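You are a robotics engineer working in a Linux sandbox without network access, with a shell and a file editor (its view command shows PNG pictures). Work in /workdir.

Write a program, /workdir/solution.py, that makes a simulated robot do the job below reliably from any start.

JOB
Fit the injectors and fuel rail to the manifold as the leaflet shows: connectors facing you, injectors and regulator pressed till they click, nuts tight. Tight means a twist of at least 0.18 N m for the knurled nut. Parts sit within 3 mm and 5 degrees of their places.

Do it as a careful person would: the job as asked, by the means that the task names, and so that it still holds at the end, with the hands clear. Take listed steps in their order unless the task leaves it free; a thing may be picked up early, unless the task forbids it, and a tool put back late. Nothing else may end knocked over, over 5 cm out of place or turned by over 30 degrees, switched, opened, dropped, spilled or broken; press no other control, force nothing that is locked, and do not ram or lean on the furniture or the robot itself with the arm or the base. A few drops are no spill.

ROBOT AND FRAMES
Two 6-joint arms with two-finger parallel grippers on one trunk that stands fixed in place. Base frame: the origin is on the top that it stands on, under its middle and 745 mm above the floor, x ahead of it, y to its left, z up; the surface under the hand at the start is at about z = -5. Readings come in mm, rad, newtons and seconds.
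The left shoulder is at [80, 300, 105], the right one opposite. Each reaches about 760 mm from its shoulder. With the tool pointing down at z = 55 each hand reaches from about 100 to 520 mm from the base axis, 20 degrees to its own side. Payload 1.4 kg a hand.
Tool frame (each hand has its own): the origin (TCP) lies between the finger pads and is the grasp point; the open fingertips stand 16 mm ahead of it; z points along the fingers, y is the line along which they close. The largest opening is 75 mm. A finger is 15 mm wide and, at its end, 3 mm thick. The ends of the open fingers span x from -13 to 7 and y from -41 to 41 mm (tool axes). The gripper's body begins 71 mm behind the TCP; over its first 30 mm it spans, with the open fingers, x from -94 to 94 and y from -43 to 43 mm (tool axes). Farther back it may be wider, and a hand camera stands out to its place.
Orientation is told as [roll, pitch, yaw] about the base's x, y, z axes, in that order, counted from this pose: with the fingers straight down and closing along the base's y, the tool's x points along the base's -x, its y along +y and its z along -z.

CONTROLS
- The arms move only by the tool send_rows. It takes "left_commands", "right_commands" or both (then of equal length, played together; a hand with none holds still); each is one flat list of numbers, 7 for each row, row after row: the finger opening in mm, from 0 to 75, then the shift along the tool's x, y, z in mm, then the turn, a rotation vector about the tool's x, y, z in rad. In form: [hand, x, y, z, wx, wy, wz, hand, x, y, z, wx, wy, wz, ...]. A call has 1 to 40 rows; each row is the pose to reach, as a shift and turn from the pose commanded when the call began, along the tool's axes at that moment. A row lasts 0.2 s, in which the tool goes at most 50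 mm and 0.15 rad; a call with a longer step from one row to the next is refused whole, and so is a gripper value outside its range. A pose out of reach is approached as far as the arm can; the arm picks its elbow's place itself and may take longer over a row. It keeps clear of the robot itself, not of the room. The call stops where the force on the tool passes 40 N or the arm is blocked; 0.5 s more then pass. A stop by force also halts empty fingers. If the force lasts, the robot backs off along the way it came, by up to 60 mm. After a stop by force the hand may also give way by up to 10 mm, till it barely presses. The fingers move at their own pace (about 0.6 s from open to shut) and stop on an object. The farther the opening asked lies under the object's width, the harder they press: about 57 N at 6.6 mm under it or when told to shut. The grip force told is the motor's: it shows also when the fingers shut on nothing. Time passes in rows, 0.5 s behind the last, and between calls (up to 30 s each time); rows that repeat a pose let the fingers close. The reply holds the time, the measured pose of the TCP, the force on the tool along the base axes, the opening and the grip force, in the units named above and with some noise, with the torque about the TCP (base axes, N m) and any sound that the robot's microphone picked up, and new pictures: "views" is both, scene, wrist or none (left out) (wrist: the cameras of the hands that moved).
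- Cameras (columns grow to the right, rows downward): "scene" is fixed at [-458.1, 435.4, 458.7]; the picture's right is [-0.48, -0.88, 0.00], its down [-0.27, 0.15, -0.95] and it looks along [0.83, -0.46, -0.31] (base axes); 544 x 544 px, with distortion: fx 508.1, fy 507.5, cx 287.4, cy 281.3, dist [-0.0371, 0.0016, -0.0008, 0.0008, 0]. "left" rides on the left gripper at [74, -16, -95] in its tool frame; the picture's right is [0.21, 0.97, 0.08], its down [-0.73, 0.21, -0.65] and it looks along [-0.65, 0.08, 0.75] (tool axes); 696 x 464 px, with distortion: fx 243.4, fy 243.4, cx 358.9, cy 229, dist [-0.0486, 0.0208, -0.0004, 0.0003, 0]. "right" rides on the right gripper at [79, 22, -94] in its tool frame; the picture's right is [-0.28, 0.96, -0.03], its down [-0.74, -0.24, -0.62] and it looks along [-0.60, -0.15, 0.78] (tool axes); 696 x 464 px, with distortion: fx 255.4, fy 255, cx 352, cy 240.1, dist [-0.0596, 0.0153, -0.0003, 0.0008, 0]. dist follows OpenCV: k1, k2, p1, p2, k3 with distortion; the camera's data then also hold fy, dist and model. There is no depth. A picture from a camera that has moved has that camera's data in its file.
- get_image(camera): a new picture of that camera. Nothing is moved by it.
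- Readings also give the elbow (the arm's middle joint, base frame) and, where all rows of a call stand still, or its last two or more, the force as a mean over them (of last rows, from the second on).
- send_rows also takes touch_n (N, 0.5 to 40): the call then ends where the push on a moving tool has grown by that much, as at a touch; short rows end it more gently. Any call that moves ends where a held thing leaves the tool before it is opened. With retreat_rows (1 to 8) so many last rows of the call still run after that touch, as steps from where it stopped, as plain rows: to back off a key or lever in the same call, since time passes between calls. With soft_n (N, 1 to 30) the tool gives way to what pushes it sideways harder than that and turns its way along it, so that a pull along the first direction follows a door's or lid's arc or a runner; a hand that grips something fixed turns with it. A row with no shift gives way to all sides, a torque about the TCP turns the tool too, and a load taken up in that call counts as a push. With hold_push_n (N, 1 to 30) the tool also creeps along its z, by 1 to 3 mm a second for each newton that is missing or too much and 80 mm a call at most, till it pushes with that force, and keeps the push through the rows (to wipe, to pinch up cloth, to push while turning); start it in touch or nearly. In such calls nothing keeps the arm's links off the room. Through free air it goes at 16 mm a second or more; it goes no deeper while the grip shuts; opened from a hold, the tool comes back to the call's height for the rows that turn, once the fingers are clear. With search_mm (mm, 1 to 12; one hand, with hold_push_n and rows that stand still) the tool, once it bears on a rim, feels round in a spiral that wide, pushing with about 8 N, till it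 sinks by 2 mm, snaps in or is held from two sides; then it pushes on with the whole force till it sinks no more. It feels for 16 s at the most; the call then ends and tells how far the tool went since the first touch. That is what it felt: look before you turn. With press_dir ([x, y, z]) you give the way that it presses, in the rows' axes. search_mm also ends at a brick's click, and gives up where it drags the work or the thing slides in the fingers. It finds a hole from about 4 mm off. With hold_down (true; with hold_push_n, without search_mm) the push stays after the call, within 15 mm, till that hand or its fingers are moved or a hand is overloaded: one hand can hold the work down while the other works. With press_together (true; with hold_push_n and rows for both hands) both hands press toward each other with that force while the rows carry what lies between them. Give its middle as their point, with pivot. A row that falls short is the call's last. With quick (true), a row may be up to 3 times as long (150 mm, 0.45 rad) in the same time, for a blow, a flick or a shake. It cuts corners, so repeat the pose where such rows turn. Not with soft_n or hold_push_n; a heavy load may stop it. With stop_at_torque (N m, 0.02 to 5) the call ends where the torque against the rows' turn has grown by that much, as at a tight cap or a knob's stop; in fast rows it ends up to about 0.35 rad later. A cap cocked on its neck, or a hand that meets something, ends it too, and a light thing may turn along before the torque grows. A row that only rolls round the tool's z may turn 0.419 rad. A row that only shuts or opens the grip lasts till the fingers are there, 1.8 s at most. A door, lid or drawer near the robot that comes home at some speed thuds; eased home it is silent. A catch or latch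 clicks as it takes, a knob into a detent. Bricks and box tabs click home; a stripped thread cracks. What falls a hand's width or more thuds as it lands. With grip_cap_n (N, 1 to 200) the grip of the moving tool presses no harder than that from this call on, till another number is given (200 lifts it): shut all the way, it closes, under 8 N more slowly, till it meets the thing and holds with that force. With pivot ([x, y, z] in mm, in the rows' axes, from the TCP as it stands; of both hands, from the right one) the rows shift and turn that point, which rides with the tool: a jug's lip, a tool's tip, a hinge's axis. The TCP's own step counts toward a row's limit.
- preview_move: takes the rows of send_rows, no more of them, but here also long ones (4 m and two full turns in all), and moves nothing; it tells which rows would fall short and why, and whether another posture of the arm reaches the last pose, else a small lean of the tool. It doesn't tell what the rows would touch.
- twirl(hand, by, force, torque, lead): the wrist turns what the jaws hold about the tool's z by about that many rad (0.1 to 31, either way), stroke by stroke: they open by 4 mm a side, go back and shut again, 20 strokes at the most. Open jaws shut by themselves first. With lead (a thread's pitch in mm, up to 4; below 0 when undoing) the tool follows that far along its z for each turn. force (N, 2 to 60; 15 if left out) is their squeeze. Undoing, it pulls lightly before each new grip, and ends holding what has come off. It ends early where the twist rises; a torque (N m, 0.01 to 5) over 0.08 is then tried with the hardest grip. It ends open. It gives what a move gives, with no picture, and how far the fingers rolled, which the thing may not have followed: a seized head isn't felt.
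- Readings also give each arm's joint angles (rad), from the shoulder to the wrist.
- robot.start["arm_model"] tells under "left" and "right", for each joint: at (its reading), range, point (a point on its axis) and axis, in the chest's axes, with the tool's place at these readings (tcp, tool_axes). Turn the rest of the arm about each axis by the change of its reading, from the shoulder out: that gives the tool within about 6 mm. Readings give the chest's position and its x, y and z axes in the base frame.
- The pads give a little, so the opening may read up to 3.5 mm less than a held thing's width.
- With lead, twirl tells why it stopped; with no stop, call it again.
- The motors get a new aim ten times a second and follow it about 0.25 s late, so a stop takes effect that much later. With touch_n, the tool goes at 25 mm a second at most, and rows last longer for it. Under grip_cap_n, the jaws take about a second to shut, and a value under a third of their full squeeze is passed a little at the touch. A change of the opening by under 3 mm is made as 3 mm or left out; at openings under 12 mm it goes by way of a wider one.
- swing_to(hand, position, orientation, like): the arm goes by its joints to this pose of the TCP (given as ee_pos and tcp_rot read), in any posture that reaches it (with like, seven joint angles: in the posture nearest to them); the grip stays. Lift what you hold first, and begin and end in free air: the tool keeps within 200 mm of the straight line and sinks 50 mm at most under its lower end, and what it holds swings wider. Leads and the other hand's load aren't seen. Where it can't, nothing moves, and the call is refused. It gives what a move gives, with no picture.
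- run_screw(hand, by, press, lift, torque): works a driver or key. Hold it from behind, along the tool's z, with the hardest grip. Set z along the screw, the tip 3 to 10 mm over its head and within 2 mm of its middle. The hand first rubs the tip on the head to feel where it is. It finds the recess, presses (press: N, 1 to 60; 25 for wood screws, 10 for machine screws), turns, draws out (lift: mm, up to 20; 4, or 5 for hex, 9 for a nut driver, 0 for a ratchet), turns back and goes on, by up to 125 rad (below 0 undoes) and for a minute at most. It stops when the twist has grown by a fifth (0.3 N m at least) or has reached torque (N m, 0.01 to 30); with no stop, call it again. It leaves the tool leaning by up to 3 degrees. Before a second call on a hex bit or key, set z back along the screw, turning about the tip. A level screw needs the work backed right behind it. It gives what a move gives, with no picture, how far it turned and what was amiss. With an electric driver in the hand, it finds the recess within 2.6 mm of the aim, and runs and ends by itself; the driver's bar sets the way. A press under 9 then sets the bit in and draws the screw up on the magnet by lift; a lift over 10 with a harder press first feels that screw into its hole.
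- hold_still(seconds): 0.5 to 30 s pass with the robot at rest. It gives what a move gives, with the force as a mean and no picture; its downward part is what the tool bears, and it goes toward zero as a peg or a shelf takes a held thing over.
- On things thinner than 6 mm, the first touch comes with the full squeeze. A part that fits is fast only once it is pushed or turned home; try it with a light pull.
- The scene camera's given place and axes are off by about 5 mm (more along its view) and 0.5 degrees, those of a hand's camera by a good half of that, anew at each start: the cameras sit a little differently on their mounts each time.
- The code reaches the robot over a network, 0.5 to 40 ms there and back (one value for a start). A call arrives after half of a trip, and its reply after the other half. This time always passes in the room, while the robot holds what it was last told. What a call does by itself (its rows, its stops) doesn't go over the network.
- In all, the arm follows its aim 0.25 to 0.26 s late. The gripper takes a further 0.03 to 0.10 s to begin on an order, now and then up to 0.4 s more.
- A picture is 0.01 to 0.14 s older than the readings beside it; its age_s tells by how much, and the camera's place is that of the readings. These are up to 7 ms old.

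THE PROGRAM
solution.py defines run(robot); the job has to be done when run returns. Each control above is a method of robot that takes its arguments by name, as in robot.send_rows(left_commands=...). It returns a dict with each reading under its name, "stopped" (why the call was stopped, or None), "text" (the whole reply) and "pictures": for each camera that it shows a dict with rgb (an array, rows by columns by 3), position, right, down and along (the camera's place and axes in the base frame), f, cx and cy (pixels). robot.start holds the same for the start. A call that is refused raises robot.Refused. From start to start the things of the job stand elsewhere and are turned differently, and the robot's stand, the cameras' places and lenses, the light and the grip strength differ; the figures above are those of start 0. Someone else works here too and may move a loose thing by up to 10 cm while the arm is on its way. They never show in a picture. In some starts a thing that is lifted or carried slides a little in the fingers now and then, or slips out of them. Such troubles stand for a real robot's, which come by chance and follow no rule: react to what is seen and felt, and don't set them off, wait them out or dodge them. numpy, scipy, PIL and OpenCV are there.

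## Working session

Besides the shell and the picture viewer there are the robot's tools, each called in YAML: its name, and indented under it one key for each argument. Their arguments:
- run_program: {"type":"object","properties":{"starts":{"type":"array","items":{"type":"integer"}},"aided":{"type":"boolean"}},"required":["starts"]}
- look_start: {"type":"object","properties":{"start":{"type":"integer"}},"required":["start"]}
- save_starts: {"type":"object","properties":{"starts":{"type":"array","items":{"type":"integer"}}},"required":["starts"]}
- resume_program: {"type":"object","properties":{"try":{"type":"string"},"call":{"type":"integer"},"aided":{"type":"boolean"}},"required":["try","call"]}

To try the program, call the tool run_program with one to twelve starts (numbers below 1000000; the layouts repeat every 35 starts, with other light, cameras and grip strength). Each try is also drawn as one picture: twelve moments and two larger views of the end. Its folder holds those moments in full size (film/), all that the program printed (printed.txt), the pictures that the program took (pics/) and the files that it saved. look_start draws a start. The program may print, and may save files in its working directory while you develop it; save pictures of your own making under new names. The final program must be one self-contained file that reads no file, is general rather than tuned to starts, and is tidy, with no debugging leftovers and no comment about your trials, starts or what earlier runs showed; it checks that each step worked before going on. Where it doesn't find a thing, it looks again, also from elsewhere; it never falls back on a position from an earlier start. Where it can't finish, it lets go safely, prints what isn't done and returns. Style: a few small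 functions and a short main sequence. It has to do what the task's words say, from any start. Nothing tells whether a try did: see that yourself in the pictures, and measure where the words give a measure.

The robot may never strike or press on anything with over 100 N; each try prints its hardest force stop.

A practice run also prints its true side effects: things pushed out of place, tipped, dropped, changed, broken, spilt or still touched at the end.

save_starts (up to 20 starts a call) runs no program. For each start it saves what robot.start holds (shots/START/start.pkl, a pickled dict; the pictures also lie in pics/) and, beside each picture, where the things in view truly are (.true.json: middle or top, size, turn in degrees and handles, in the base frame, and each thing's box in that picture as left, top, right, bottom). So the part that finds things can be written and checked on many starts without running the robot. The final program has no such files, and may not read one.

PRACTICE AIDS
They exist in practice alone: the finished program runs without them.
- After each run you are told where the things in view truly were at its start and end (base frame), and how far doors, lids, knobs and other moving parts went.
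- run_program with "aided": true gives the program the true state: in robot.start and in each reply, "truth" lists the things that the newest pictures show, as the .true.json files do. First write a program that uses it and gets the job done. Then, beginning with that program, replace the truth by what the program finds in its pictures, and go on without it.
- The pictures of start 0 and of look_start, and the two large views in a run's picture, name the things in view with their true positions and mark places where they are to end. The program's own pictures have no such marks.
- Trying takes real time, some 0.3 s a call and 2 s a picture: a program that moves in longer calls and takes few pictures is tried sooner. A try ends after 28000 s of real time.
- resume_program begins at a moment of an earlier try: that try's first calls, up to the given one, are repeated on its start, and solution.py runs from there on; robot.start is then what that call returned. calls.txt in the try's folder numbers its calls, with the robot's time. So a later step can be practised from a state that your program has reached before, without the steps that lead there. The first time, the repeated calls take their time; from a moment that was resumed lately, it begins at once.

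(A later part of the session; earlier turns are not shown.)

```bash
cd /workdir && cat src/c_arm.py src/i_move.py
```

```text
# ---------------------------------------------------------------- arms and cameras

STIFFNESS = np.array([80.0, 80, 80, 10, 10, 10])
FRICTION_LAG, LAG_PER_LOAD = np.array([4, 6, 6, 5, 5, 4.5]) / 1000, 0.00065
SLACK = np.array([0, 0, 0, 1.2, 1.5, 0]) / 1000
# Joint offsets, play, flex, and twists of the camera's mount and the arm's foot: usual values and how much they vary.
USUAL_ERRORS = np.r_[[0] * 6, np.array([-3, -0.8, -0.5, -0.6, -0.5, -1.3, 0, 1, 0.5, 4, 10, 0]) / 1000, [0] * 12]
ERROR_SPREAD = np.r_[[0.015] * 3, [0.06] * 3, [0.001] * 6, np.array([0, 0.5, 1, 2, 4, 0]) / 1000, [3] * 3, [0.005] * 3,
                     [2] * 3, 0.002, 0.002, 0]


class Mishap(Exception):
    """A step went wrong, and may be tried again."""


class Moved(Mishap):
    """A thing is not where it was."""


class Hemmed(Mishap):
    """A thing lies where no hand can take it."""


def read_tool(reply, name):
    return pose(reply[name + "_ee_pos"], Rotation.from_euler("xyz", reply[name + "_tcp_rot"]).as_matrix() @ DOWN)


def read_camera(shot):
    u, _, v = np.linalg.svd(np.array([shot["right"], shot["down"], shot["along"]], float).T)
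    return pose(shot["position"], u @ v)


class Picture:
    """A hand camera's picture, with the state of the arm that took it."""

    def __init__(self, arm, shot):
        self.arm, self.rgb, self.opening = arm, shot["rgb"], arm.width
        self.lens = np.array([[shot["f"], 0, shot["cx"]], [0, shot.get("fy", shot["f"]), shot["cy"]], [0, 0, 1]])
        self.distortion = np.array(shot.get("dist", np.zeros(5)), float)
        self.motors = arm.backward(read_camera(shot) @ inverse(arm.told_mount))
        self.lag = arm.aim - self.motors
        self.locate()

    def locate(self):
        self.joints = self.arm.true_joints(self.motors, self.lag)
        self.tool = self.arm.tool_at(self.joints)
        self.pose = self.tool @ self.arm.mount

    @property
    def eye(self):
        return self.pose[:3, 3]

    def project(self, points):
        local = (points - self.eye) @ self.pose[:3, :3]
        x, y = np.moveaxis(np.clip(local[..., :2] / np.maximum(local[..., 2:], 1), -4, 4), -1, 0)
        k1, k2, p1, p2, k3 = self.distortion
        r = np.minimum(x * x + y * y, 3.8)
        gain = 1 + r * (k1 + r * (k2 + r * k3))
        bent = [x * gain + 2 * p1 * x * y + p2 * (r + 2 * x * x), y * gain + p1 * (r + 2 * y * y) + 2 * p2 * x * y]
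        return np.stack(bent, -1) * self.lens.diagonal()[:2] + self.lens[:2, 2]

    def sights(self, pixels):
        """Directions of pixels in the camera's axes."""
        flat = cv2.undistortPointsIter(np.asarray(pixels, float).reshape(-1, 1, 2), self.lens, self.distortion,
                                       None, None, (cv2.TERM_CRITERIA_COUNT, 12, 0))[:, 0]
        return np.c_[flat, np.ones(len(flat))]

    def rays(self, pixels):
        return unit(self.sights(pixels) @ self.pose[:3, :3].T)

    def lab(self):
        return cv2.GaussianBlur(cv2.cvtColor(self.rgb.astype(np.float32) / 255, cv2.COLOR_RGB2Lab), (0, 0), 0.5)

    def sample(self, pixels):
        flat = pixels.reshape(len(pixels), -1, 2).astype(np.float32)
        return cv2.remap(self.lab, flat, None, cv2.INTER_CUBIC, borderMode=cv2.BORDER_REPLICATE).reshape(*pixels.shape[:-1], 3)

    def unhidden(self):
        """1 where the picture shows something other than its own hand."""
        mask = np.zeros(self.rgb.shape[:2], np.uint8)
        mask[5:-5, 5:-5] = 1
        for corners in fingers(round(self.opening)).solids + PALM.solids[:1]:
            cv2.fillConvexPoly(mask, cv2.convexHull(self.project(apply(self.tool, corners)).astype(np.int32)), 0)
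        return cv2.erode(mask, np.ones((5, 5))).astype(np.float32)

    def read(self, layer, points):
        """A layer's values where the points show, and zero where they lie outside the picture."""
        pixels = np.where(((points - self.eye) @ self.pose[:3, 2] > 15)[..., None], self.project(points), -9)
        flat = pixels.reshape(len(pixels), -1, 2).astype(np.float32)
        return cv2.remap(layer, flat, None, cv2.INTER_LINEAR).reshape(points.shape[:-1] + layer.shape[2:])

    def shows(self, points):
        """Which points lie in the picture and not behind the hand's own fingers."""
        pixels = self.project(points)
        height, width = self.rgb.shape[:2]
        inside = (pixels > 4).all(-1) & (pixels < [width - 5, height - 5]).all(-1) & ((points - self.eye) @ self.pose[:3, 2] > 15)
        local = apply(inverse(self.tool), np.vstack([self.eye, points[inside]]))
        inside[inside] = ~fingers(round(self.opening)).hides(local[0], local[1:], slack=-1.5)
        return inside


class Arm(Chain):
    """An arm that is driven in true joint angles, which differ from its motors' by self.errors."""

    def __init__(self, robot, name):
        super().__init__(robot.start, name)
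        self.robot, self.name = robot, name
        self.opening, self.part, self.grip, self.first_grip, self.shunned = 75.0, None, None, None, []
        self.told_mount = inverse(read_tool(robot.start, name)) @ read_camera(robot.start["pictures"][name])
        self.hear(robot.start)
        self.home, self.aim, self.bias = self.motors, self.motors, np.zeros(6)
        self.assume(USUAL_ERRORS)

    def assume(self, errors):
        self.errors, self.mount = errors, nudge(self.told_mount, errors[18:24])
        self.foot, self.trim = nudge(pose(self.base), errors[24:]) @ pose(-self.base), np.eye(4)
        self.zeroing = np.r_[(self.forward(self.home) - self.forward(self.home + errors[:6]))[:3, 3], 0, 0, 0]

    def hear(self, reply):
        """Takes the motors' angles from the coarse joint readings and the finer reading of the tool's place."""
        q = np.array(reply[self.name + "_joint angles"])[JOINTS]
        tool, weights = self.forward(q), np.repeat([0.0055, 1], 3)
        slopes = self.jacobian(q, tool[:3, 3]) * weights[:, None]
        misses = twist_between(tool, read_tool(reply, self.name)) * weights
        self.reply, self.motors = reply, q + np.linalg.solve(slopes.T @ slopes + np.eye(6), slopes.T @ misses)

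    @property
    def joints(self):
        return self.true_joints(self.motors, self.aim - self.motors)

    @property
    def tool(self):
        return self.tool_at(self.joints)

    @property
    def held(self):
        return self.tool @ self.grip

    @property
    def width(self):
        return self.reply[self.name + "_gripper_width"]

    def true_joints(self, motors, lag):
        play, flex = self.errors[6:18].reshape(2, 6)
        weight = self.weight(motors)
        return motors + self.offsets(motors) + play * np.tanh(lag / 0.002) + flex * weight + SLACK * np.tanh(weight / 0.05)

    def offsets(self, motors):
        """The joints' offsets, with the shift that makes the tool's place read true in the home posture."""
        shift = np.linalg.inv(self.jacobian(motors, Z) + 1e-9 * np.eye(6)) @ self.zeroing
        return self.errors[:6] + shift / np.maximum(abs(shift).max(-1, keepdims=True) / 0.14, 1)

    def motors_for(self, q):
        motors = q
        for _ in range(5):
            motors = motors + q - self.true_joints(motors, 0)
        return motors

    def tool_at(self, q):
        return self.trim @ self.foot @ self.forward(q)

    def joints_for(self, tool):
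        return self.backward(inverse(self.trim @ self.foot) @ tool)

    def margin(self, q):
        """Distance to the nearest joint limit; negative where q is out of reach."""
        q = q - self.offsets(q)
        return np.nan_to_num(np.minimum(q - self.limits[:, 0], self.limits[:, 1] - q).min(-1), nan=-1)

    def within_reach(self, tool):
        """A tool pose, leant outward as far as the wrist needs it."""
        tools = tool @ pose(axes=about(Y, np.linspace(0, -0.5, 26)))
        return tools[np.argmax(self.margin(self.joints_for(tools)) > 0.02)]

    def heard_click(self):
        return any(sound in self.reply["text"] for sound in ("snap", "click"))

    def look(self):
        return Picture(self, self.robot.get_image(camera=self.name)["pictures"][self.name])

    def play(self, aims, opening=None, **options):
        """Sends motor angles, one set a row, with more rows between those that lie too far apart."""
        self.opening = self.opening if opening is None else float(np.clip(opening, 0, 75))
        if np.isnan(aims).any():
            raise Mishap("a pose is out of reach")
        aims = np.vstack([self.aim, np.clip(aims, self.limits[:, 0] + 0.004, self.limits[:, 1] - 0.004)])
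        counts = 1 + (spacing(self.forward(aims)) / 44).astype(int)
        aims = np.vstack([np.linspace(a, b, count + 1)[1:] for a, b, count in zip(aims, aims[1:], counts)])
        for first in range(0, len(aims), 40):
            chunk = aims[first:first + 40]
            steps = inverse(self.forward(self.aim)) @ self.forward(chunk)
            rows = np.c_[np.full(len(chunk), self.opening), steps[:, :3, 3], rotvec(steps[:, :3, :3])]
            try:
                self.hear(self.robot.send_rows(**{self.name + "_commands": rows.ravel().tolist()}, **options))
            except self.robot.Refused as refusal:
                raise Mishap(f"the {self.name} arm refused a move") from refusal
            self.aim = chunk[-1]
            self.check()

    def check(self):
        if self.reply["stopped"] or "short" in self.reply["text"]:
            self.aim = self.motors
            raise Mishap(f"the {self.name} arm stopped: {self.reply['stopped'] or 'a row fell short'}")
        if self.part and self.width < 1.5:
            raise Mishap(f"the {self.name} hand has lost its part")

    def glide(self, aims, speed=35.0, rest=0, **options):
        """Moves through motor angles at so many mm a row, easing in and out."""
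        corners = np.vstack([self.aim, aims])
        dense = np.vstack([np.linspace(a, b, 12, endpoint=False) for a, b in itertools.pairwise(corners)] + [corners[-1]])
        way = np.r_[0, np.cumsum(spacing(self.forward(dense)) + 1e-6)]
        count = int(way[-1] / speed + 1.9)
        pace = np.minimum(1, np.minimum(np.arange(count) + 0.6, count - np.arange(count) - 0.5) / 1.3)
        marks = np.cumsum(pace) / pace.sum() * way[-1]
        rows = np.stack([np.interp(np.r_[marks, [way[-1]] * rest], way, column) for column in dense.T], 1)
        self.play(rows, **options)

    def lean(self, force, point):
        """How far the aim has to lie beyond the motors for a point on the tool to push with a force."""
        return force @ self.jacobian(self.joints, point)[:3] / STIFFNESS / 1000

    def trace(self, *tools, speed=12.0, lean=0.0, **options):
        """Moves straight through tool poses at so many mm a row, leading each joint by its friction."""
        rows = [self.tool]
        for tool in tools:
            count = int(spacing(np.array([rows[-1], tool]))[0] / speed) + 1
            rows += list(nudge(rows[-1], np.linspace(0, twist_between(rows[-1], tool), count + 1)[1:]))
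        wanted = self.motors_for(self.joints_for(np.array(rows)))
        lag = FRICTION_LAG + LAG_PER_LOAD * abs(self.weight(wanted[1:])) - self.errors[6:12]
        lead = lag * np.tanh((np.diff(wanted, axis=0) * (len(rows) - 1) / 0.0012) ** 3)
        self.play(wanted[1:] + lead + self.bias + np.linspace(0, lean + np.zeros(6), len(rows))[1:], **options)

    def learn(self, tool, rate):
        """Shifts later aims by a share of what the arm is off a pose."""
        self.bias = np.clip(self.bias + rate * np.nan_to_num(self.joints_for(tool) - self.joints), -0.04, 0.04)

    def settle(self, tool, tolerance=1.0, point=(0, 0, 12), tries=4, speed=12.0):
        """In free air, brings a point of the tool to within the tolerance of where a pose puts it."""
        for _ in range(tries):
            self.trace(tool, speed=speed)
            miss = apply(self.tool, [point])[0] - apply(tool, [point])[0]
            if norm(miss) < tolerance:
                break
            self.learn(tool, 0.5)
        log('    settle', self.name, _ + 1, miss, self.bias * 1000)  # DBG
        return norm(miss)

    def rise(self, height):
        """Goes straight up by so much, or as far as the arm can."""
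        tools = shifted(self.tool, np.linspace(0, height, 9)[1:, None] * Z)
        tools = tools[self.margin(self.joints_for(tools)) > 0]
        if len(tools):
            self.trace(tools[-1], speed=10)

    def set_jaws(self, opening, force=200):
        """The jaws shake the joints loose, so the aim is first brought back to where the arm is."""
        self.play([self.motors + self.bias])
        self.play([self.aim], opening, grip_cap_n=force)

    def recall_aim(self):
        """In free air, tells the robot the aim outright, as rows only tell changes and their errors add up."""
        t = self.forward(self.aim)
        turn = Rotation.from_matrix(t[:3, :3] @ DOWN).as_euler("xyz")
        with contextlib.suppress(self.robot.Refused):
            self.hear(self.robot.swing_to(hand=self.name, position=t[:3, 3].tolist(), orientation=turn.tolist(),
                                          like=self.reply[self.name + "_joint angles"]))
            self.check()


# ---------------------------------------------------------------- keeping clear

LEVERS = np.array([400, 450, 400, 230, 180, 130])


@functools.lru_cache(maxsize=None)
def hand_balls(opening):
    """Points on the gripper, each with the room that it needs."""
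    coarse, fine = FINGER.skin(9), FINGER.skin(3)
    finger = np.vstack([fine[fine[:, 2] > -10], coarse[coarse[:, 2] <= -10]]) + [0, opening / 2, 0]
    points = np.vstack([finger, finger * [1, -1, 1], PALM.skin(14)])
    return np.c_[points, np.clip(0.05 * (norm(points - 16 * Z) - 20), 0, 5)]


def balls(arm, q, opening, load=np.zeros((0, 3))):
    """Centres and radii of balls that cover a load, the hand, its camera and, last, the arm."""
    tool, joints, axes = arm.links(q)
    camera = np.c_[np.linspace([-20, 0, -125], apply(arm.mount, [-12 * Z])[0], 5), [10, 10, 10, 12, 20]]
    hand = np.vstack([np.c_[load, np.zeros(len(load))], hand_balls(round(opening)), camera])
    shoulder, elbow, wrist, centre = np.moveaxis(joints[..., 1:5, :], -2, 0)
    links = [centre - 58 * arm.side * axes[..., 4, :], wrist, 0.75 * wrist + 0.25 * elbow, 0.45 * wrist + 0.55 * elbow,
             elbow, 0.7 * elbow + 0.3 * shoulder]
    centres = np.concatenate([apply(tool, hand[:, :3]), np.stack(links, -2)], -2)
    return apply(arm.trim @ arm.foot, centres), np.r_[hand[:, 3], 40, 40, 42, 50, 60, 42]


def arm_shape(arm, q):
    """The room that an arm takes up, with some to spare."""
    centres, radii = balls(arm, q, arm.width)
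    ball = np.vstack([circle(8), 0.6 * circle(4) + 0.9 * Z, 0.6 * circle(4) - 0.9 * Z])
    shape = fingers(round(arm.width)) + PALM + (arm.part.kind.shape.moved(arm.grip) if arm.part else Shape())
    return shape.moved(arm.tool_at(q)) + Shape([centre + 1.25 * radius * ball for centre, radius in zip(centres[-11:], radii[-11:])])


def clearance(arm, q, opening, solid, load=np.zeros((0, 3)), most=25):
    """For each posture, how far the arm stays from the solid and from its own upper arm, and how far above the bench."""
    centres, radii = balls(arm, q, opening, load)
    gaps = np.concatenate([solid.gap(centres[:, :-11], most + 5), solid.gap(centres[:, -11:], most + 60)], 1) - radii
    shoulder, elbow = np.moveaxis(arm.links(q)[1][:, 1:3, None], 1, 0)
    ahead, way = centres[:, -7::-12] - shoulder, unit(elbow - shoulder)
    own = norm(ahead - np.clip((ahead * way).sum(-1), 0, UPPER_ARM)[..., None] * way) - 62
    return np.minimum(gaps.min(1), own.min(1)), (centres[..., 2] - radii).min(1)


def route(arm, goal, opening, solid, load):
    """Postures by which the arm gets to a goal, keeping the more clear the farther it is from both ends."""
    ends = np.array([arm.joints, goal])
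    if np.isnan(goal).any():
        raise Mishap("a pose is out of reach")
    end_gaps, end_heights = clearance(arm, ends, opening, solid, load)

    def free(q):
        away = np.maximum(norm((q[:, None] - ends) * LEVERS) - 50, 0)
        gaps, heights = clearance(arm, q, opening, solid, load)
        return ((gaps >= np.minimum(22, (np.minimum(0.7 * end_gaps - 0.5, np.minimum(end_gaps - 0.5, 10)) + 0.12 * away).min(1)))
                & (heights >= np.minimum(85, (end_heights - 8 + 0.25 * away).min(1))))

    centres = np.vstack([ends, ends.mean(0)])
    rises = np.zeros((3, 6))
    rises[:, 1:3] = np.linalg.pinv(arm.jacobian(centres, arm.forward(centres)[:, :3, 3])[:, :3, 1:3], rcond=0.08)[..., 2]
    for spread in (0.0004, 0.0015, 0.003):
        nodes = (centres + RANDOM.uniform(20, 260, (25, 3, 1)) * (rises + spread * RANDOM.normal(size=(25, 3, 6)))).reshape(-1, 6)
        nodes = arm.true_joints(np.clip(np.vstack([nodes, PARK]), *(arm.limits + [0.03, -0.03]).T), 0)
        nodes = np.vstack([ends, nodes[free(nodes)]])
        lengths, tested = norm((nodes[:, None] - nodes) * LEVERS) + 60, set()
        while len(tested) < 150 and (before := dijkstra(lengths, indices=0, return_predecessors=True)[1])[1] >= 0:
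            path = [1]
            while path[0]:
                path.insert(0, before[path[0]])
            for a, b in set(itertools.pairwise(path)) - tested:
                tested.add((a, b))
                if not free(np.linspace(nodes[a], nodes[b], int(lengths[a, b] / 16))).all():
                    lengths[a, b] = lengths[b, a] = 0
                    break
            else:
                return nodes[path[1:]]
    raise Mishap(f"the {arm.name} arm finds no free way")


def viewpoint(arm, points, landmarks, solid, screen, other_eyes):
    """A posture from which the arm's camera sees the points well, and the landmarks too, from another side than other eyes."""
    middle, count = points.mean(0), 30000
    ways = unit(RANDOM.normal(size=(count, 3)) * [1, 1, 0.6] + 0.9 * Z)
    distances = RANDOM.uniform(150, 300, count) + 0.3 * norm(points - middle).max()
    right = unit(np.cross(ways, RANDOM.normal(size=(count, 3))))
    axes = np.stack([right, np.cross(right, ways), -ways], -1) @ spin(RANDOM.normal(size=(count, 3)) * [0.12, 0.25, 0] - 0.3 * X)
    cameras = pose(middle + distances[:, None] * ways, axes)
    q, seen = arm.joints_for(cameras @ inverse(arm.mount)), apply(inverse(cameras), np.vstack([middle, landmarks]))
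    outside = ramp((abs(seen[..., :2] / np.maximum(seen[..., 2:], 1) + [0, 0.15]) / [1.3, 0.7]).max(-1), 0.65, 1)
    costs = distances / 120 + norm((q - arm.joints) * LEVERS) / 1200 + 2 * outside[:, 0] + 2 * outside[:, 1:].mean(1) ** (1 if landmarks is points else 2)
    for eye in other_eyes:
        costs += 2 * (ways @ unit(eye - middle)) ** 2
    order = np.flatnonzero((arm.margin(q) > 0.05) & (ways[:, 2] > 0.3))
    order = order[np.argsort(costs[order])]
    for batch in np.array_split(order[:3000], 10):
        gaps, heights = clearance(arm, q[batch], arm.width, solid) if len(batch) else (0, 0)
        batch = batch[(gaps >= 25) & (heights > 50)][:60] if len(batch) else batch
        if len(batch):
            eyes = middle + distances[batch, None] * ways[batch]
            hidden = [screen.hides(eye, np.vstack([points, points + 12 * unit(points - middle)])).mean() for eye in eyes]
            return q[batch[np.argmin(costs[batch] + 5 * np.array(hidden))]]
    return np.full(6, np.nan)
```

```bash
cd /workdir && cat src/a_geom.py src/b_kin.py src/d_cal.py src/e_shape.py src/f_models.py
```

```text
"""Fits seals, spacers, injectors, fuel rail, nuts and regulator to the manifold.

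Lengths are in mm, angles in rad, and poses are 4 x 4 matrices in the base frame.
"""
import collections
import contextlib
import functools
import itertools

import cv2
import numpy as np
from scipy.optimize import least_squares
from scipy.sparse.csgraph import dijkstra
from scipy.spatial import ConvexHull
from scipy.spatial.transform import Rotation

# ---------------------------------------------------------------- geometry

X, Y, Z = np.eye(3)
DOWN = np.diag([-1.0, 1.0, -1.0])
RANDOM = np.random.default_rng(0)


def norm(v):
    return np.linalg.norm(v, axis=-1)


def unit(v):
    return np.asarray(v, float) / np.maximum(norm(v), 1e-9)[..., None]


def spin(vector):
    """Rotation matrices from rotation vectors."""
    vector = np.asarray(vector, float)
    return Rotation.from_rotvec(vector.reshape(-1, 3)).as_matrix().reshape(vector.shape + (3,))


def about(axis, angle):
    return spin(np.asarray(angle, float)[..., None] * axis)


def rotvec(matrix):
    return Rotation.from_matrix(matrix.reshape(-1, 3, 3)).as_rotvec().reshape(matrix.shape[:-1])


def pose(place=(0, 0, 0), axes=np.eye(3)):
    place = np.asarray(place, float)
    result = np.zeros(np.broadcast_shapes(place.shape[:-1], axes.shape[:-2]) + (4, 4))
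    result[..., :3, :3], result[..., :3, 3], result[..., 3, 3] = axes, place, 1
    return result


def inverse(t):
    axes = np.swapaxes(t[..., :3, :3], -1, -2)
    return pose(-(axes @ t[..., :3, 3:])[..., 0], axes)


def apply(t, points):
    """Points (n x 3) carried by one pose or by each of many."""
    return np.asarray(points, float) @ np.swapaxes(t[..., :3, :3], -1, -2) + t[..., None, :3, 3]


def nudge(t, twist):
    """A pose shifted by twist[:3] and turned about its own origin by twist[3:], both in base axes."""
    twist = np.asarray(twist, float)
    return pose(t[..., :3, 3] + twist[..., :3], spin(twist[..., 3:]) @ t[..., :3, :3])


def shifted(t, shift):
    return pose(t[..., :3, 3] + shift, t[..., :3, :3])


def twist_between(a, b):
    return np.concatenate([b[..., :3, 3] - a[..., :3, 3],
                           rotvec(b[..., :3, :3] @ np.swapaxes(a[..., :3, :3], -1, -2))], -1)


def spacing(poses):
    """How far successive poses lie apart, with a turn counted as the robot's rows count it."""
    steps = twist_between(poses[:-1], poses[1:])
    return np.maximum(norm(steps[:, :3]), 330 * norm(steps[:, 3:]))


# ---------------------------------------------------------------- kinematics

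JOINTS = [0, 1, 3, 4, 5, 6]
SHOULDER, UPPER_ARM, FOREARM, FOREARM_BEND, WRIST = 20.0, 264.0, 252.24, -0.2402, 74.0
WRIST_TO_TCP = np.array([44.0, 0.0, 166.27])


class Chain:
    """One arm: a turret, three parallel joints, a side tilt and a roll."""

    def __init__(self, start, name):
        model = start["arm_model"][name]
        self.side, self.limits = np.sign(model["axis"][0][2]), np.array(model["range"])[JOINTS]
        self.base = np.round(np.add(model["point"][0][:2] + [0], start["chest position"]))

    def links(self, q):
        """The tool's pose, and a point on each joint's axis with that axis."""
        q1, q2, q3, q4, q5, q6 = np.moveaxis(np.asarray(q, float), -1, 0)
        turret = about(Z, self.side * q1)
        pitched = turret @ about(Y, q2 + q3 + q4 - np.pi)
        axes = pitched @ about(X, self.side * (np.pi / 2 - q5)) @ about(Z, -self.side * q6) @ DOWN
        shoulder = self.base + SHOULDER * turret[..., 0]
        elbow = shoulder + UPPER_ARM * (turret @ about(Y, q2))[..., 2]
        wrist = elbow + FOREARM * (turret @ about(Y, q2 + q3 + FOREARM_BEND))[..., 2]
        centre = wrist - WRIST * pitched[..., 2]
        points = np.stack([self.base + 0 * elbow, shoulder, elbow, wrist, centre, centre], -2)
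        turns = np.stack([self.side * turret[..., 2], *[turret[..., 1]] * 3,
                          -self.side * pitched[..., 0], self.side * axes[..., 2]], -2)
        return pose(centre + axes @ WRIST_TO_TCP, axes), points, turns

    def forward(self, q):
        return self.links(q)[0]

    def backward(self, t):
        """Joint angles for tool poses; NaN where they are too far."""
        centre = t[..., :3, 3] - t[..., :3, :3] @ WRIST_TO_TCP - self.base
        heading = np.arctan2(centre[..., 1], centre[..., 0])
        m = about(Z, -heading) @ t[..., :3, :3] @ DOWN
        pitch, tilt = np.arctan2(m[..., 0, 2], m[..., 2, 2]), -np.arcsin(np.clip(m[..., 1, 2], -1, 1))
        out = norm(centre[..., :2]) - SHOULDER + WRIST * np.sin(pitch)
        up = centre[..., 2] + WRIST * np.cos(pitch)
        cosine = (out ** 2 + up ** 2 - UPPER_ARM ** 2 - FOREARM ** 2) / (2 * UPPER_ARM * FOREARM)
        elbow = np.arccos(np.where(abs(cosine) < 1, cosine, np.nan))
        q2 = np.arctan2(out, up) - np.arctan2(FOREARM * np.sin(elbow), UPPER_ARM + FOREARM * np.cos(elbow))
        q3 = elbow - FOREARM_BEND
        return np.stack([self.side * heading, q2, q3, pitch + np.pi - q2 - q3, np.pi / 2 - self.side * tilt,
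                         -self.side * np.arctan2(m[..., 1, 0], m[..., 1, 1])], -1)

    def jacobian(self, q, point):
        """How a point that rides on the tool moves (rows 0 to 2) and turns (3 to 5) with each joint."""
        _, points, turns = self.links(q)
        return np.swapaxes(np.concatenate([np.cross(turns, point[..., None, :] - points), turns], -1), -1, -2)

    def weight(self, q):
        """Roughly the torques (N m) that the arm's own weight puts on the joints."""
        tool, points, turns = self.links(q)
        centres = np.stack([points[..., 1:3, :].mean(-2), points[..., 2:4, :].mean(-2), points[..., 4, :],
                            points[..., 4, :] + 60 * tool[..., :3, 2]], -2)
        borne = np.array([12, 10, 5, 8]) * (np.arange(6)[:, None] <= [1, 2, 3, 5])
        moments = borne @ centres - borne.sum(1)[:, None] * points
        return (np.cross(moments, -Z) * turns).sum(-1) / 1000


# ---------------------------------------------------------------- self-calibration

# Motor angles from which a hand camera sees its half of the bench; both arms use them, mirrored.
SURVEY = np.array([
    [0.47, 0.35, 1.47, 1.37, 0.80, 1.17], [0.51, 0.39, 1.25, 1.04, 0.85, 1.77], [-0.25, 0.26, 1.25, 1.44, 0.95, 1.83],
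    [-0.39, 0.37, 1.46, 1.34, 0.78, 1.40], [0.35, -0.50, 2.17, 0.92, 0.99, 1.89], [-0.70, -0.80, 2.31, 1.16, 0.90, 1.89],
    [-0.65, -0.28, 1.99, 1.17, 0.81, 1.45], [-0.55, -0.18, 1.70, 1.40, 1.37, 0.28], [-0.16, -0.65, 2.20, 1.40, 2.40, -0.56],
    [0.14, -0.16, 1.99, 1.35, 2.25, -1.85], [0.18, 0.20, 1.61, 1.43, 2.28, -1.39], [-0.03, 0.33, 1.34, 1.27, 1.98, -1.81],
    [0.66, -0.42, 2.12, 1.36, 2.36, -1.53], [0.92, 0.16, 1.73, 1.43, 2.40, -1.53], [0.60, 0.10, 1.40, 1.45, 1.57, 0.00],
    [0.10, 0.10, 1.40, 1.45, 1.57, 0.00]])
PARK = np.array([-0.3, -0.6, 1.9, 1.3, 1.57, 0.0])


def lift_clear(arm):
    arm.glide([arm.aim - [0, 0.25, 0, 0, 0, 0]], opening=0)
    arm.recall_aim()
    arm.glide([PARK])


def survey(arms, variety):
    """Has each hand take pictures of its half of the bench."""
    pictures = []
    for arm in arms:
        for aim in SURVEY - variety * RANDOM.uniform([-1, 0, 0, 0, 0, -2], [1, 1, 0, 1, 0, 2], SURVEY.shape):
            arm.glide([aim], speed=40, rest=1)
            pictures.append(arm.look())
        arm.glide([PARK])
    return pictures


def features(picture):
    grey = cv2.createCLAHE(2, (6, 4)).apply(cv2.cvtColor(picture.rgb, cv2.COLOR_RGB2GRAY))
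    points, looks = cv2.SIFT_create(2000, contrastThreshold=0.015).detectAndCompute(grey, None)
    return picture.sights(np.array([p.pt for p in points]) - 0.25), np.sqrt(looks / looks.sum(1, keepdims=True))


def matches(pictures):
    """Pairs of picture numbers, and the directions in which both see one point."""
    found, pairs = [features(p) for p in pictures], []
    for i, j in itertools.combinations(range(len(pictures)), 2):
        if pictures[i].pose[:3, 2] @ pictures[j].pose[:3, 2] < 0.3:
            continue
        alike = found[i][1] @ found[j][1].T
        mate, best = alike.argmax(1), alike.max(1)
        good = alike.argmax(0)[mate] == np.arange(len(mate))
        alike[np.arange(len(mate)), mate] = 0
        good &= (1 - best < 0.6 * (1 - alike.max(1))) & (norm(found[i][0] - found[j][0][mate]) > 0.02)
        a, b = found[i][0][good], found[j][0][mate[good]]
        if len(a) >= 15:
            mask = cv2.findEssentialMat(a[:, :2], b[:, :2], np.eye(3), cv2.USAC_ACCURATE, 0.999, 0.004)[1]
            kept = np.flatnonzero(mask) if mask is not None and mask.sum() >= 12 else []
            pairs += [np.r_[i, j, a[k], b[k]] for k in kept[::len(kept) // 60 + 1]]
    pairs = np.array(pairs)
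    return pairs[:, 0].astype(int), pairs[:, 1].astype(int), pairs[:, 2:5], pairs[:, 5:]


def calibrate(arms, pictures):
    """Sets the arms' errors so that rays to matched points meet, with the bench at z = 0. Returns those points."""
    i, j, a, b = matches(pictures)
    motors, lags = np.array([p.motors for p in pictures]), np.array([p.lag for p in pictures])

    def rays(x):
        poses = np.zeros((len(pictures), 4, 4))
        for arm, part in zip(arms, x.reshape(2, -1)):
            arm.assume(USUAL_ERRORS + ERROR_SPREAD * part)
            own = [p.arm is arm for p in pictures]
            poses[own] = arm.tool_at(arm.true_joints(motors[own], lags[own])) @ arm.mount
        return (poses[i, :3, 3], poses[j, :3, 3] - poses[i, :3, 3],
                np.einsum("nab,nb->na", poses[i, :3, :3], a), np.einsum("nab,nb->na", poses[j, :3, :3], b))

    def misses(x):
        _, baseline, u, v = rays(x)
        across = np.cross(baseline, u)
        return 250 * (across * v).sum(1) / np.hypot(norm(across), norm(np.cross(baseline, v)))

    def residuals(x, scale):
        miss = misses(x) / scale
        return np.r_[np.sign(miss) * scale * np.sqrt(np.log1p(miss ** 2)) / 2, x]

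    x = np.zeros(2 * len(USUAL_ERRORS))
    for scale in (10, 2, 0.6):
        x = least_squares(residuals, x, args=(scale,), method="lm", ftol=1e-5).x
    eye, baseline, u, v = rays(x)
    normal = np.cross(u, v)
    points = eye + u * ((np.cross(baseline, v) * normal).sum(1) / norm(normal) ** 2)[:, None]
    points = points[(abs(misses(x)) < 1) & (norm(np.cross(unit(u), unit(v))) > 0.2)]
    level = inverse(bench_plane(points))
    for arm in arms:
        arm.foot = level @ arm.foot
    for picture in pictures:
        picture.locate()
    return apply(level, points)


def bench_plane(points):
    """A pose on the plane in which most of the low points lie."""
    points = points[(abs(points - [300, 0, 0]) < [300, 550, 30]).all(1)]
    terms = np.c_[points[:, :2], np.ones(len(points))]
    plane = np.array([0, 0, np.percentile(points[:, 2], 30)])
    for scale in np.geomspace(5, 1.5, 20):
        trust = 1 / (1 + ((points[:, 2] - terms @ plane) / scale) ** 2)
        plane = np.linalg.lstsq(terms * trust[:, None], points[:, 2] * trust, rcond=None)[0]
    return pose([0, 0, plane[2]], spin([plane[1], -plane[0], 0]))


# ---------------------------------------------------------------- shapes

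class Shape:
    """Convex solids, with the creases and round sides that show as edges in a picture."""

    def __init__(self, solids=(), creases=(), sides=(), faces=None):
        self.solids = list(solids)                      # the corners of each
        self.faces = faces or [np.unique(ConvexHull(corners).equations.round(5), axis=0) for corners in self.solids]
        self.creases = np.reshape(creases, (-1, 6))     # point, direction
        self.sides = np.reshape(sides, (-1, 9))         # point on the axis, axis, radius, slope, left or right

    def __add__(self, other):
        return Shape(self.solids + other.solids, np.vstack([self.creases, other.creases]),
                     np.vstack([self.sides, other.sides]), self.faces + other.faces)

    def moved(self, t=np.eye(4), scale=1.0):
        def carried(rows):
            return np.c_[apply(t, rows[:, :3] * scale), rows[:, 3:6] @ t[:3, :3].T]
        return Shape([apply(t, corners * scale) for corners in self.solids], carried(self.creases),
                     np.c_[carried(self.sides), self.sides[:, 6:] * [scale, 1, 1]],
                     [face * [1, 1, 1, scale] @ inverse(t) for face in self.faces])

    def distance(self, points):
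        """How far points lie outside the shape (negative inside)."""
        return np.min([(points @ face[:, :3].T + face[:, 3]).max(-1) for face in self.faces], axis=0)

    def bounds(self):
        return np.array([[corners.min(0), corners.max(0)] for corners in self.solids]).reshape(-1, 2, 3)

    def gap(self, points, most):
        """The distance, as far as it is under the given one."""
        flat = points.reshape(-1, 3)
        gaps = np.full(len(flat), float(most))
        if len(flat):
            for k in np.flatnonzero(((self.bounds[:, 0] - most < flat.max(0)) & (self.bounds[:, 1] + most > flat.min(0))).all(1)):
                near = np.arange(len(flat))
                for axis, (low, high) in enumerate(self.bounds[k].T):
                    near = near[abs(flat[near, axis] - (low + high) / 2) < (high - low) / 2 + most]
                for some in np.array_split(near, 1 + len(near) // 50000):
                    gaps[some] = np.minimum(gaps[some], (flat[some] @ self.faces[k][:, :3].T + self.faces[k][:, 3]).max(-1))
        return gaps.reshape(points.shape[:-1])

    def hides(self, eye, points, slack=0.5):
        """Which points are hidden from the eye by more than a graze."""
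        hidden = np.zeros(len(points), bool)
        for face in self.faces:
            start, rate = face[:, :3] @ eye + face[:, 3] + slack, (points - eye) @ face[:, :3].T
            crossing = -start / np.where(abs(rate) < 1e-9, 1e-9, rate)
            hidden |= np.where(rate < 0, crossing, 0).max(1) < np.where(rate >= 0, crossing, 1).min(1, initial=1)
        return hidden

    def edges(self, eye):
        """Points and directions of all edges, hidden or not, as seen from the eye."""
        centre, axis, (radius, slope, hand) = self.sides[:, :3], self.sides[:, 3:6], self.sides[:, 6:].T
        along = ((eye - centre) * axis).sum(1)
        across = eye - centre - along[:, None] * axis
        cosine = np.clip((radius + slope * along) / np.maximum(norm(across), 1e-6), -1, 1)[:, None]
        out = cosine * unit(across) + hand[:, None] * np.sqrt(1 - cosine ** 2) * np.cross(axis, unit(across))
        points = np.where(abs(cosine) < 1, centre + radius[:, None] * out, centre)
        return np.vstack([self.creases[:, :3], points]), np.vstack([self.creases[:, 3:], axis + slope[:, None] * out])

    @functools.lru_cache(maxsize=None)
    def skin(self, spacing):
        """Points on the surface, about so far apart."""
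        points = []
        for corners in self.solids:
            for triangle in corners[ConvexHull(corners).simplices]:
                counts = (2 * norm(triangle[[1, 2, 0]] - triangle[[2, 0, 1]]) / spacing).astype(int) + 3
                tip, a, b = triangle[np.argsort(counts)]
                points.append(np.linspace(tip, np.linspace(a, b, counts.min()), counts.max()).reshape(-1, 3))
        points = np.vstack(self.solids + points)
        points = points[self.distance(points) > -0.5]
        return points[np.unique(np.round(points / spacing), axis=0, return_index=True)[1]]


def circle(count):
    angle = (np.arange(count) + 0.5) * 2 * np.pi / count
    return np.c_[np.cos(angle), np.sin(angle), np.zeros(count)]


def ring(radius, z, at=(0, 0)):
    """A circular crease."""
    out = circle(4 * int(3 + radius / 2))
    return Shape(creases=np.c_[out * radius + [*at, z], np.cross(Z, out)])


def line(a, b, spacing=4.0):
    """A straight crease."""
    count = max(2, round(norm(np.subtract(b, a)) / spacing))
    return Shape(creases=np.c_[np.linspace(a, b, 2 * count + 1)[1::2], np.tile(unit(np.subtract(b, a)), (count, 1))])


def rod(radius, z0, z1, at=(0, 0), top=None, rims=(True, True)):
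    """An upright cylinder, or a cone if the top has another radius."""
    top = radius if top is None else top
    count = max(2, int(min(abs(z1 - z0) / 2, 8 + abs(z1 - z0) / 8)))
    sides = [[*at, z0 + (z1 - z0) * f, *Z, radius + (top - radius) * f, (top - radius) / (z1 - z0), hand]
             for f in (np.arange(count) + 0.5) / count for hand in (-1, 1)]
    shape = Shape([np.vstack([circle(20) * radius + [*at, z0], circle(20) * top + [*at, z1]])], sides=sides)
    return sum((ring(r, z, at) for r, z, shows in zip((radius, top), (z0, z1), rims) if shows), shape)


def box(low, high, spacing=4.0):
    corners = np.array(list(itertools.product(*zip(low, high))), float)
    return sum((line(a, b, spacing) for a, b in itertools.combinations(corners, 2) if (a != b).sum() == 1), Shape([corners]))


def hull(*corners):
    return Shape([np.array(corners, float)])


def beam(x0, x1, y0, y1, z0, z1, radius):
    """A bar along y with rounded corners."""
    rods = [rod(radius, -y1, -y0, (x, z), rims=(0, 0)).moved(pose(axes=about(X, np.pi / 2)))
            for x in (x0 + radius, x1 - radius) for z in (z0 + radius, z1 - radius)]
    return Shape([np.vstack([r.solids[0] for r in rods])], sides=np.vstack([r.sides for r in rods]))


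# The gripper in its tool frame: the finger on the +y side when shut, and the body.
FINGER = (hull([7, 0, 16], [-5, 0, 16], [7, 3, 16], [-5, 3, 16], [7, 0, -66], [7, 27, -66], [-60, 0, -46],
               [-60, 13, -46], [-60, 0, -66], [-60, 19, -66])
          + hull([-60, 0, -46], [-60, 13, -46], [-96, 0, -61], [-96, 14, -61], [-96, 0, -73], [-96, 14, -73],
                 [7, 0, -73], [7, 27, -73], [7, 0, -66], [7, 27, -66]))
PALM = (box([-94, -43, -92], [0, 43, -66]) + rod(30, -195, -92, (-44, 0)) + box([-96, -16, -118], [-70, 16, -92]))

TRUNK = sum([box([8, y - 114, 0], [100, y + 114, 24]) + rod(44, 0, 140, (62, y)) for y in (-300, 300)], rod(58, 0, 70) + rod(28, 0, 900))


@functools.lru_cache(maxsize=None)
def fingers(opening):
    finger = FINGER.moved(pose([0, opening / 2, 0]))
    return finger + finger.moved(np.diag([1.0, -1, 1, 1]))


# The parts at their usual size. Each stands on its origin as it will in the end, with x away from the robot.
PORTS, STUDS = [(0, 114), (0, 38), (0, -38), (0, -114)], [(26, 76), (26, -76)]
BLOCK_HEIGHT, STUD_TOP, RAIL_HEIGHT, SOCKET = 41.5, 96.8, 63.8, (0, -152)
ALONG_X = pose(axes=about(Y, np.pi / 2))
MANIFOLD = sum(
    [rod(15.4, 0, 4, at) + ring(10.4, 4, at) + rod(16, 42, 80, (16, at[1]), rims=(0, 0)).moved(ALONG_X) for at in PORTS]
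    + [rod(9.9, 0, 4, at) + rod(3.8, 4, 75.3, at, rims=(0, 0)) + rod(3.9, 75.3, STUD_TOP, at) for at in STUDS]
    + [rod(6.2, -33, -29, (x, y), rims=(0, 1)) for x in (-39.3, 106.5) for y in (-159, 159)]
    + [box([-51, -170, -BLOCK_HEIGHT], [116, 170, -33], 8), beam(74, 110, -143, 143, -33, 2, 11)],
    box([-24, -150, -33], [42, 150, 0]))
SEAL = rod(10, 0, 9.6) + ring(5.2, 9.6)
SPACER = rod(9.4, 0, 65.5) + ring(5.2, 65.5)
NUT = rod(12.8, 4, 15) + ring(4.5, 15) + rod(9, 0, 4) + ring(4.5, 0)
INJECTOR = (rod(4.8, 0, 18.5) + rod(9.5, 18.5, 37) + rod(10, 37, 63.4) + rod(10, 63.4, 68.8, top=6, rims=(0, 0))
            + rod(6, 68.8, 84, rims=(0, 0)) + ring(6, 78.5) + ring(6, 80.8) + rod(6, 84, 87.7, top=4.4, rims=(0, 1))
            + box([-23.6, -7.7, 46.4], [-6, 7.7, 58.4], 2.5) + Shape(creases=box([-23.8, -5.8, 48.1], [-20, 5.8, 56], 2.5).creases))
REGULATOR = (rod(5, 0, 11.7, rims=(1, 0)) + rod(5, 11.7, 15.6, top=18) + rod(18, 15.6, 25, rims=(0, 1)) + rod(20, 25, 29)
             + rod(15.7, 29, 45) + rod(15.7, 45, 48, top=7, rims=(0, 0)) + rod(2.5, 48, 58.4))
RAIL = sum(
    [rod(10.5, 0, 13.8, at) for at in PORTS]
    + [box([9, y - 14.2, 6], [40, y + 14.2, 10.5], 3) + ring(4.6, 10.5, (x, y)) for x, y in STUDS]
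    + [rod(12, 32.3, 46.5, SOCKET) + ring(6.4, 46.5, SOCKET), line([-6, 139, 31.3], [6, 139, 31.3]),
       rod(3.5, 140, 162).moved(pose([0, 0, 23.4], about(X, -np.pi / 2)))],
    beam(-8.8, 8.8, -168.5, 140, 14.5, 32.3, 1.8))
STAND_SIZES = {"injector stand": (170, 40, 28), "regulator stand": (60, 60, 20)}
```

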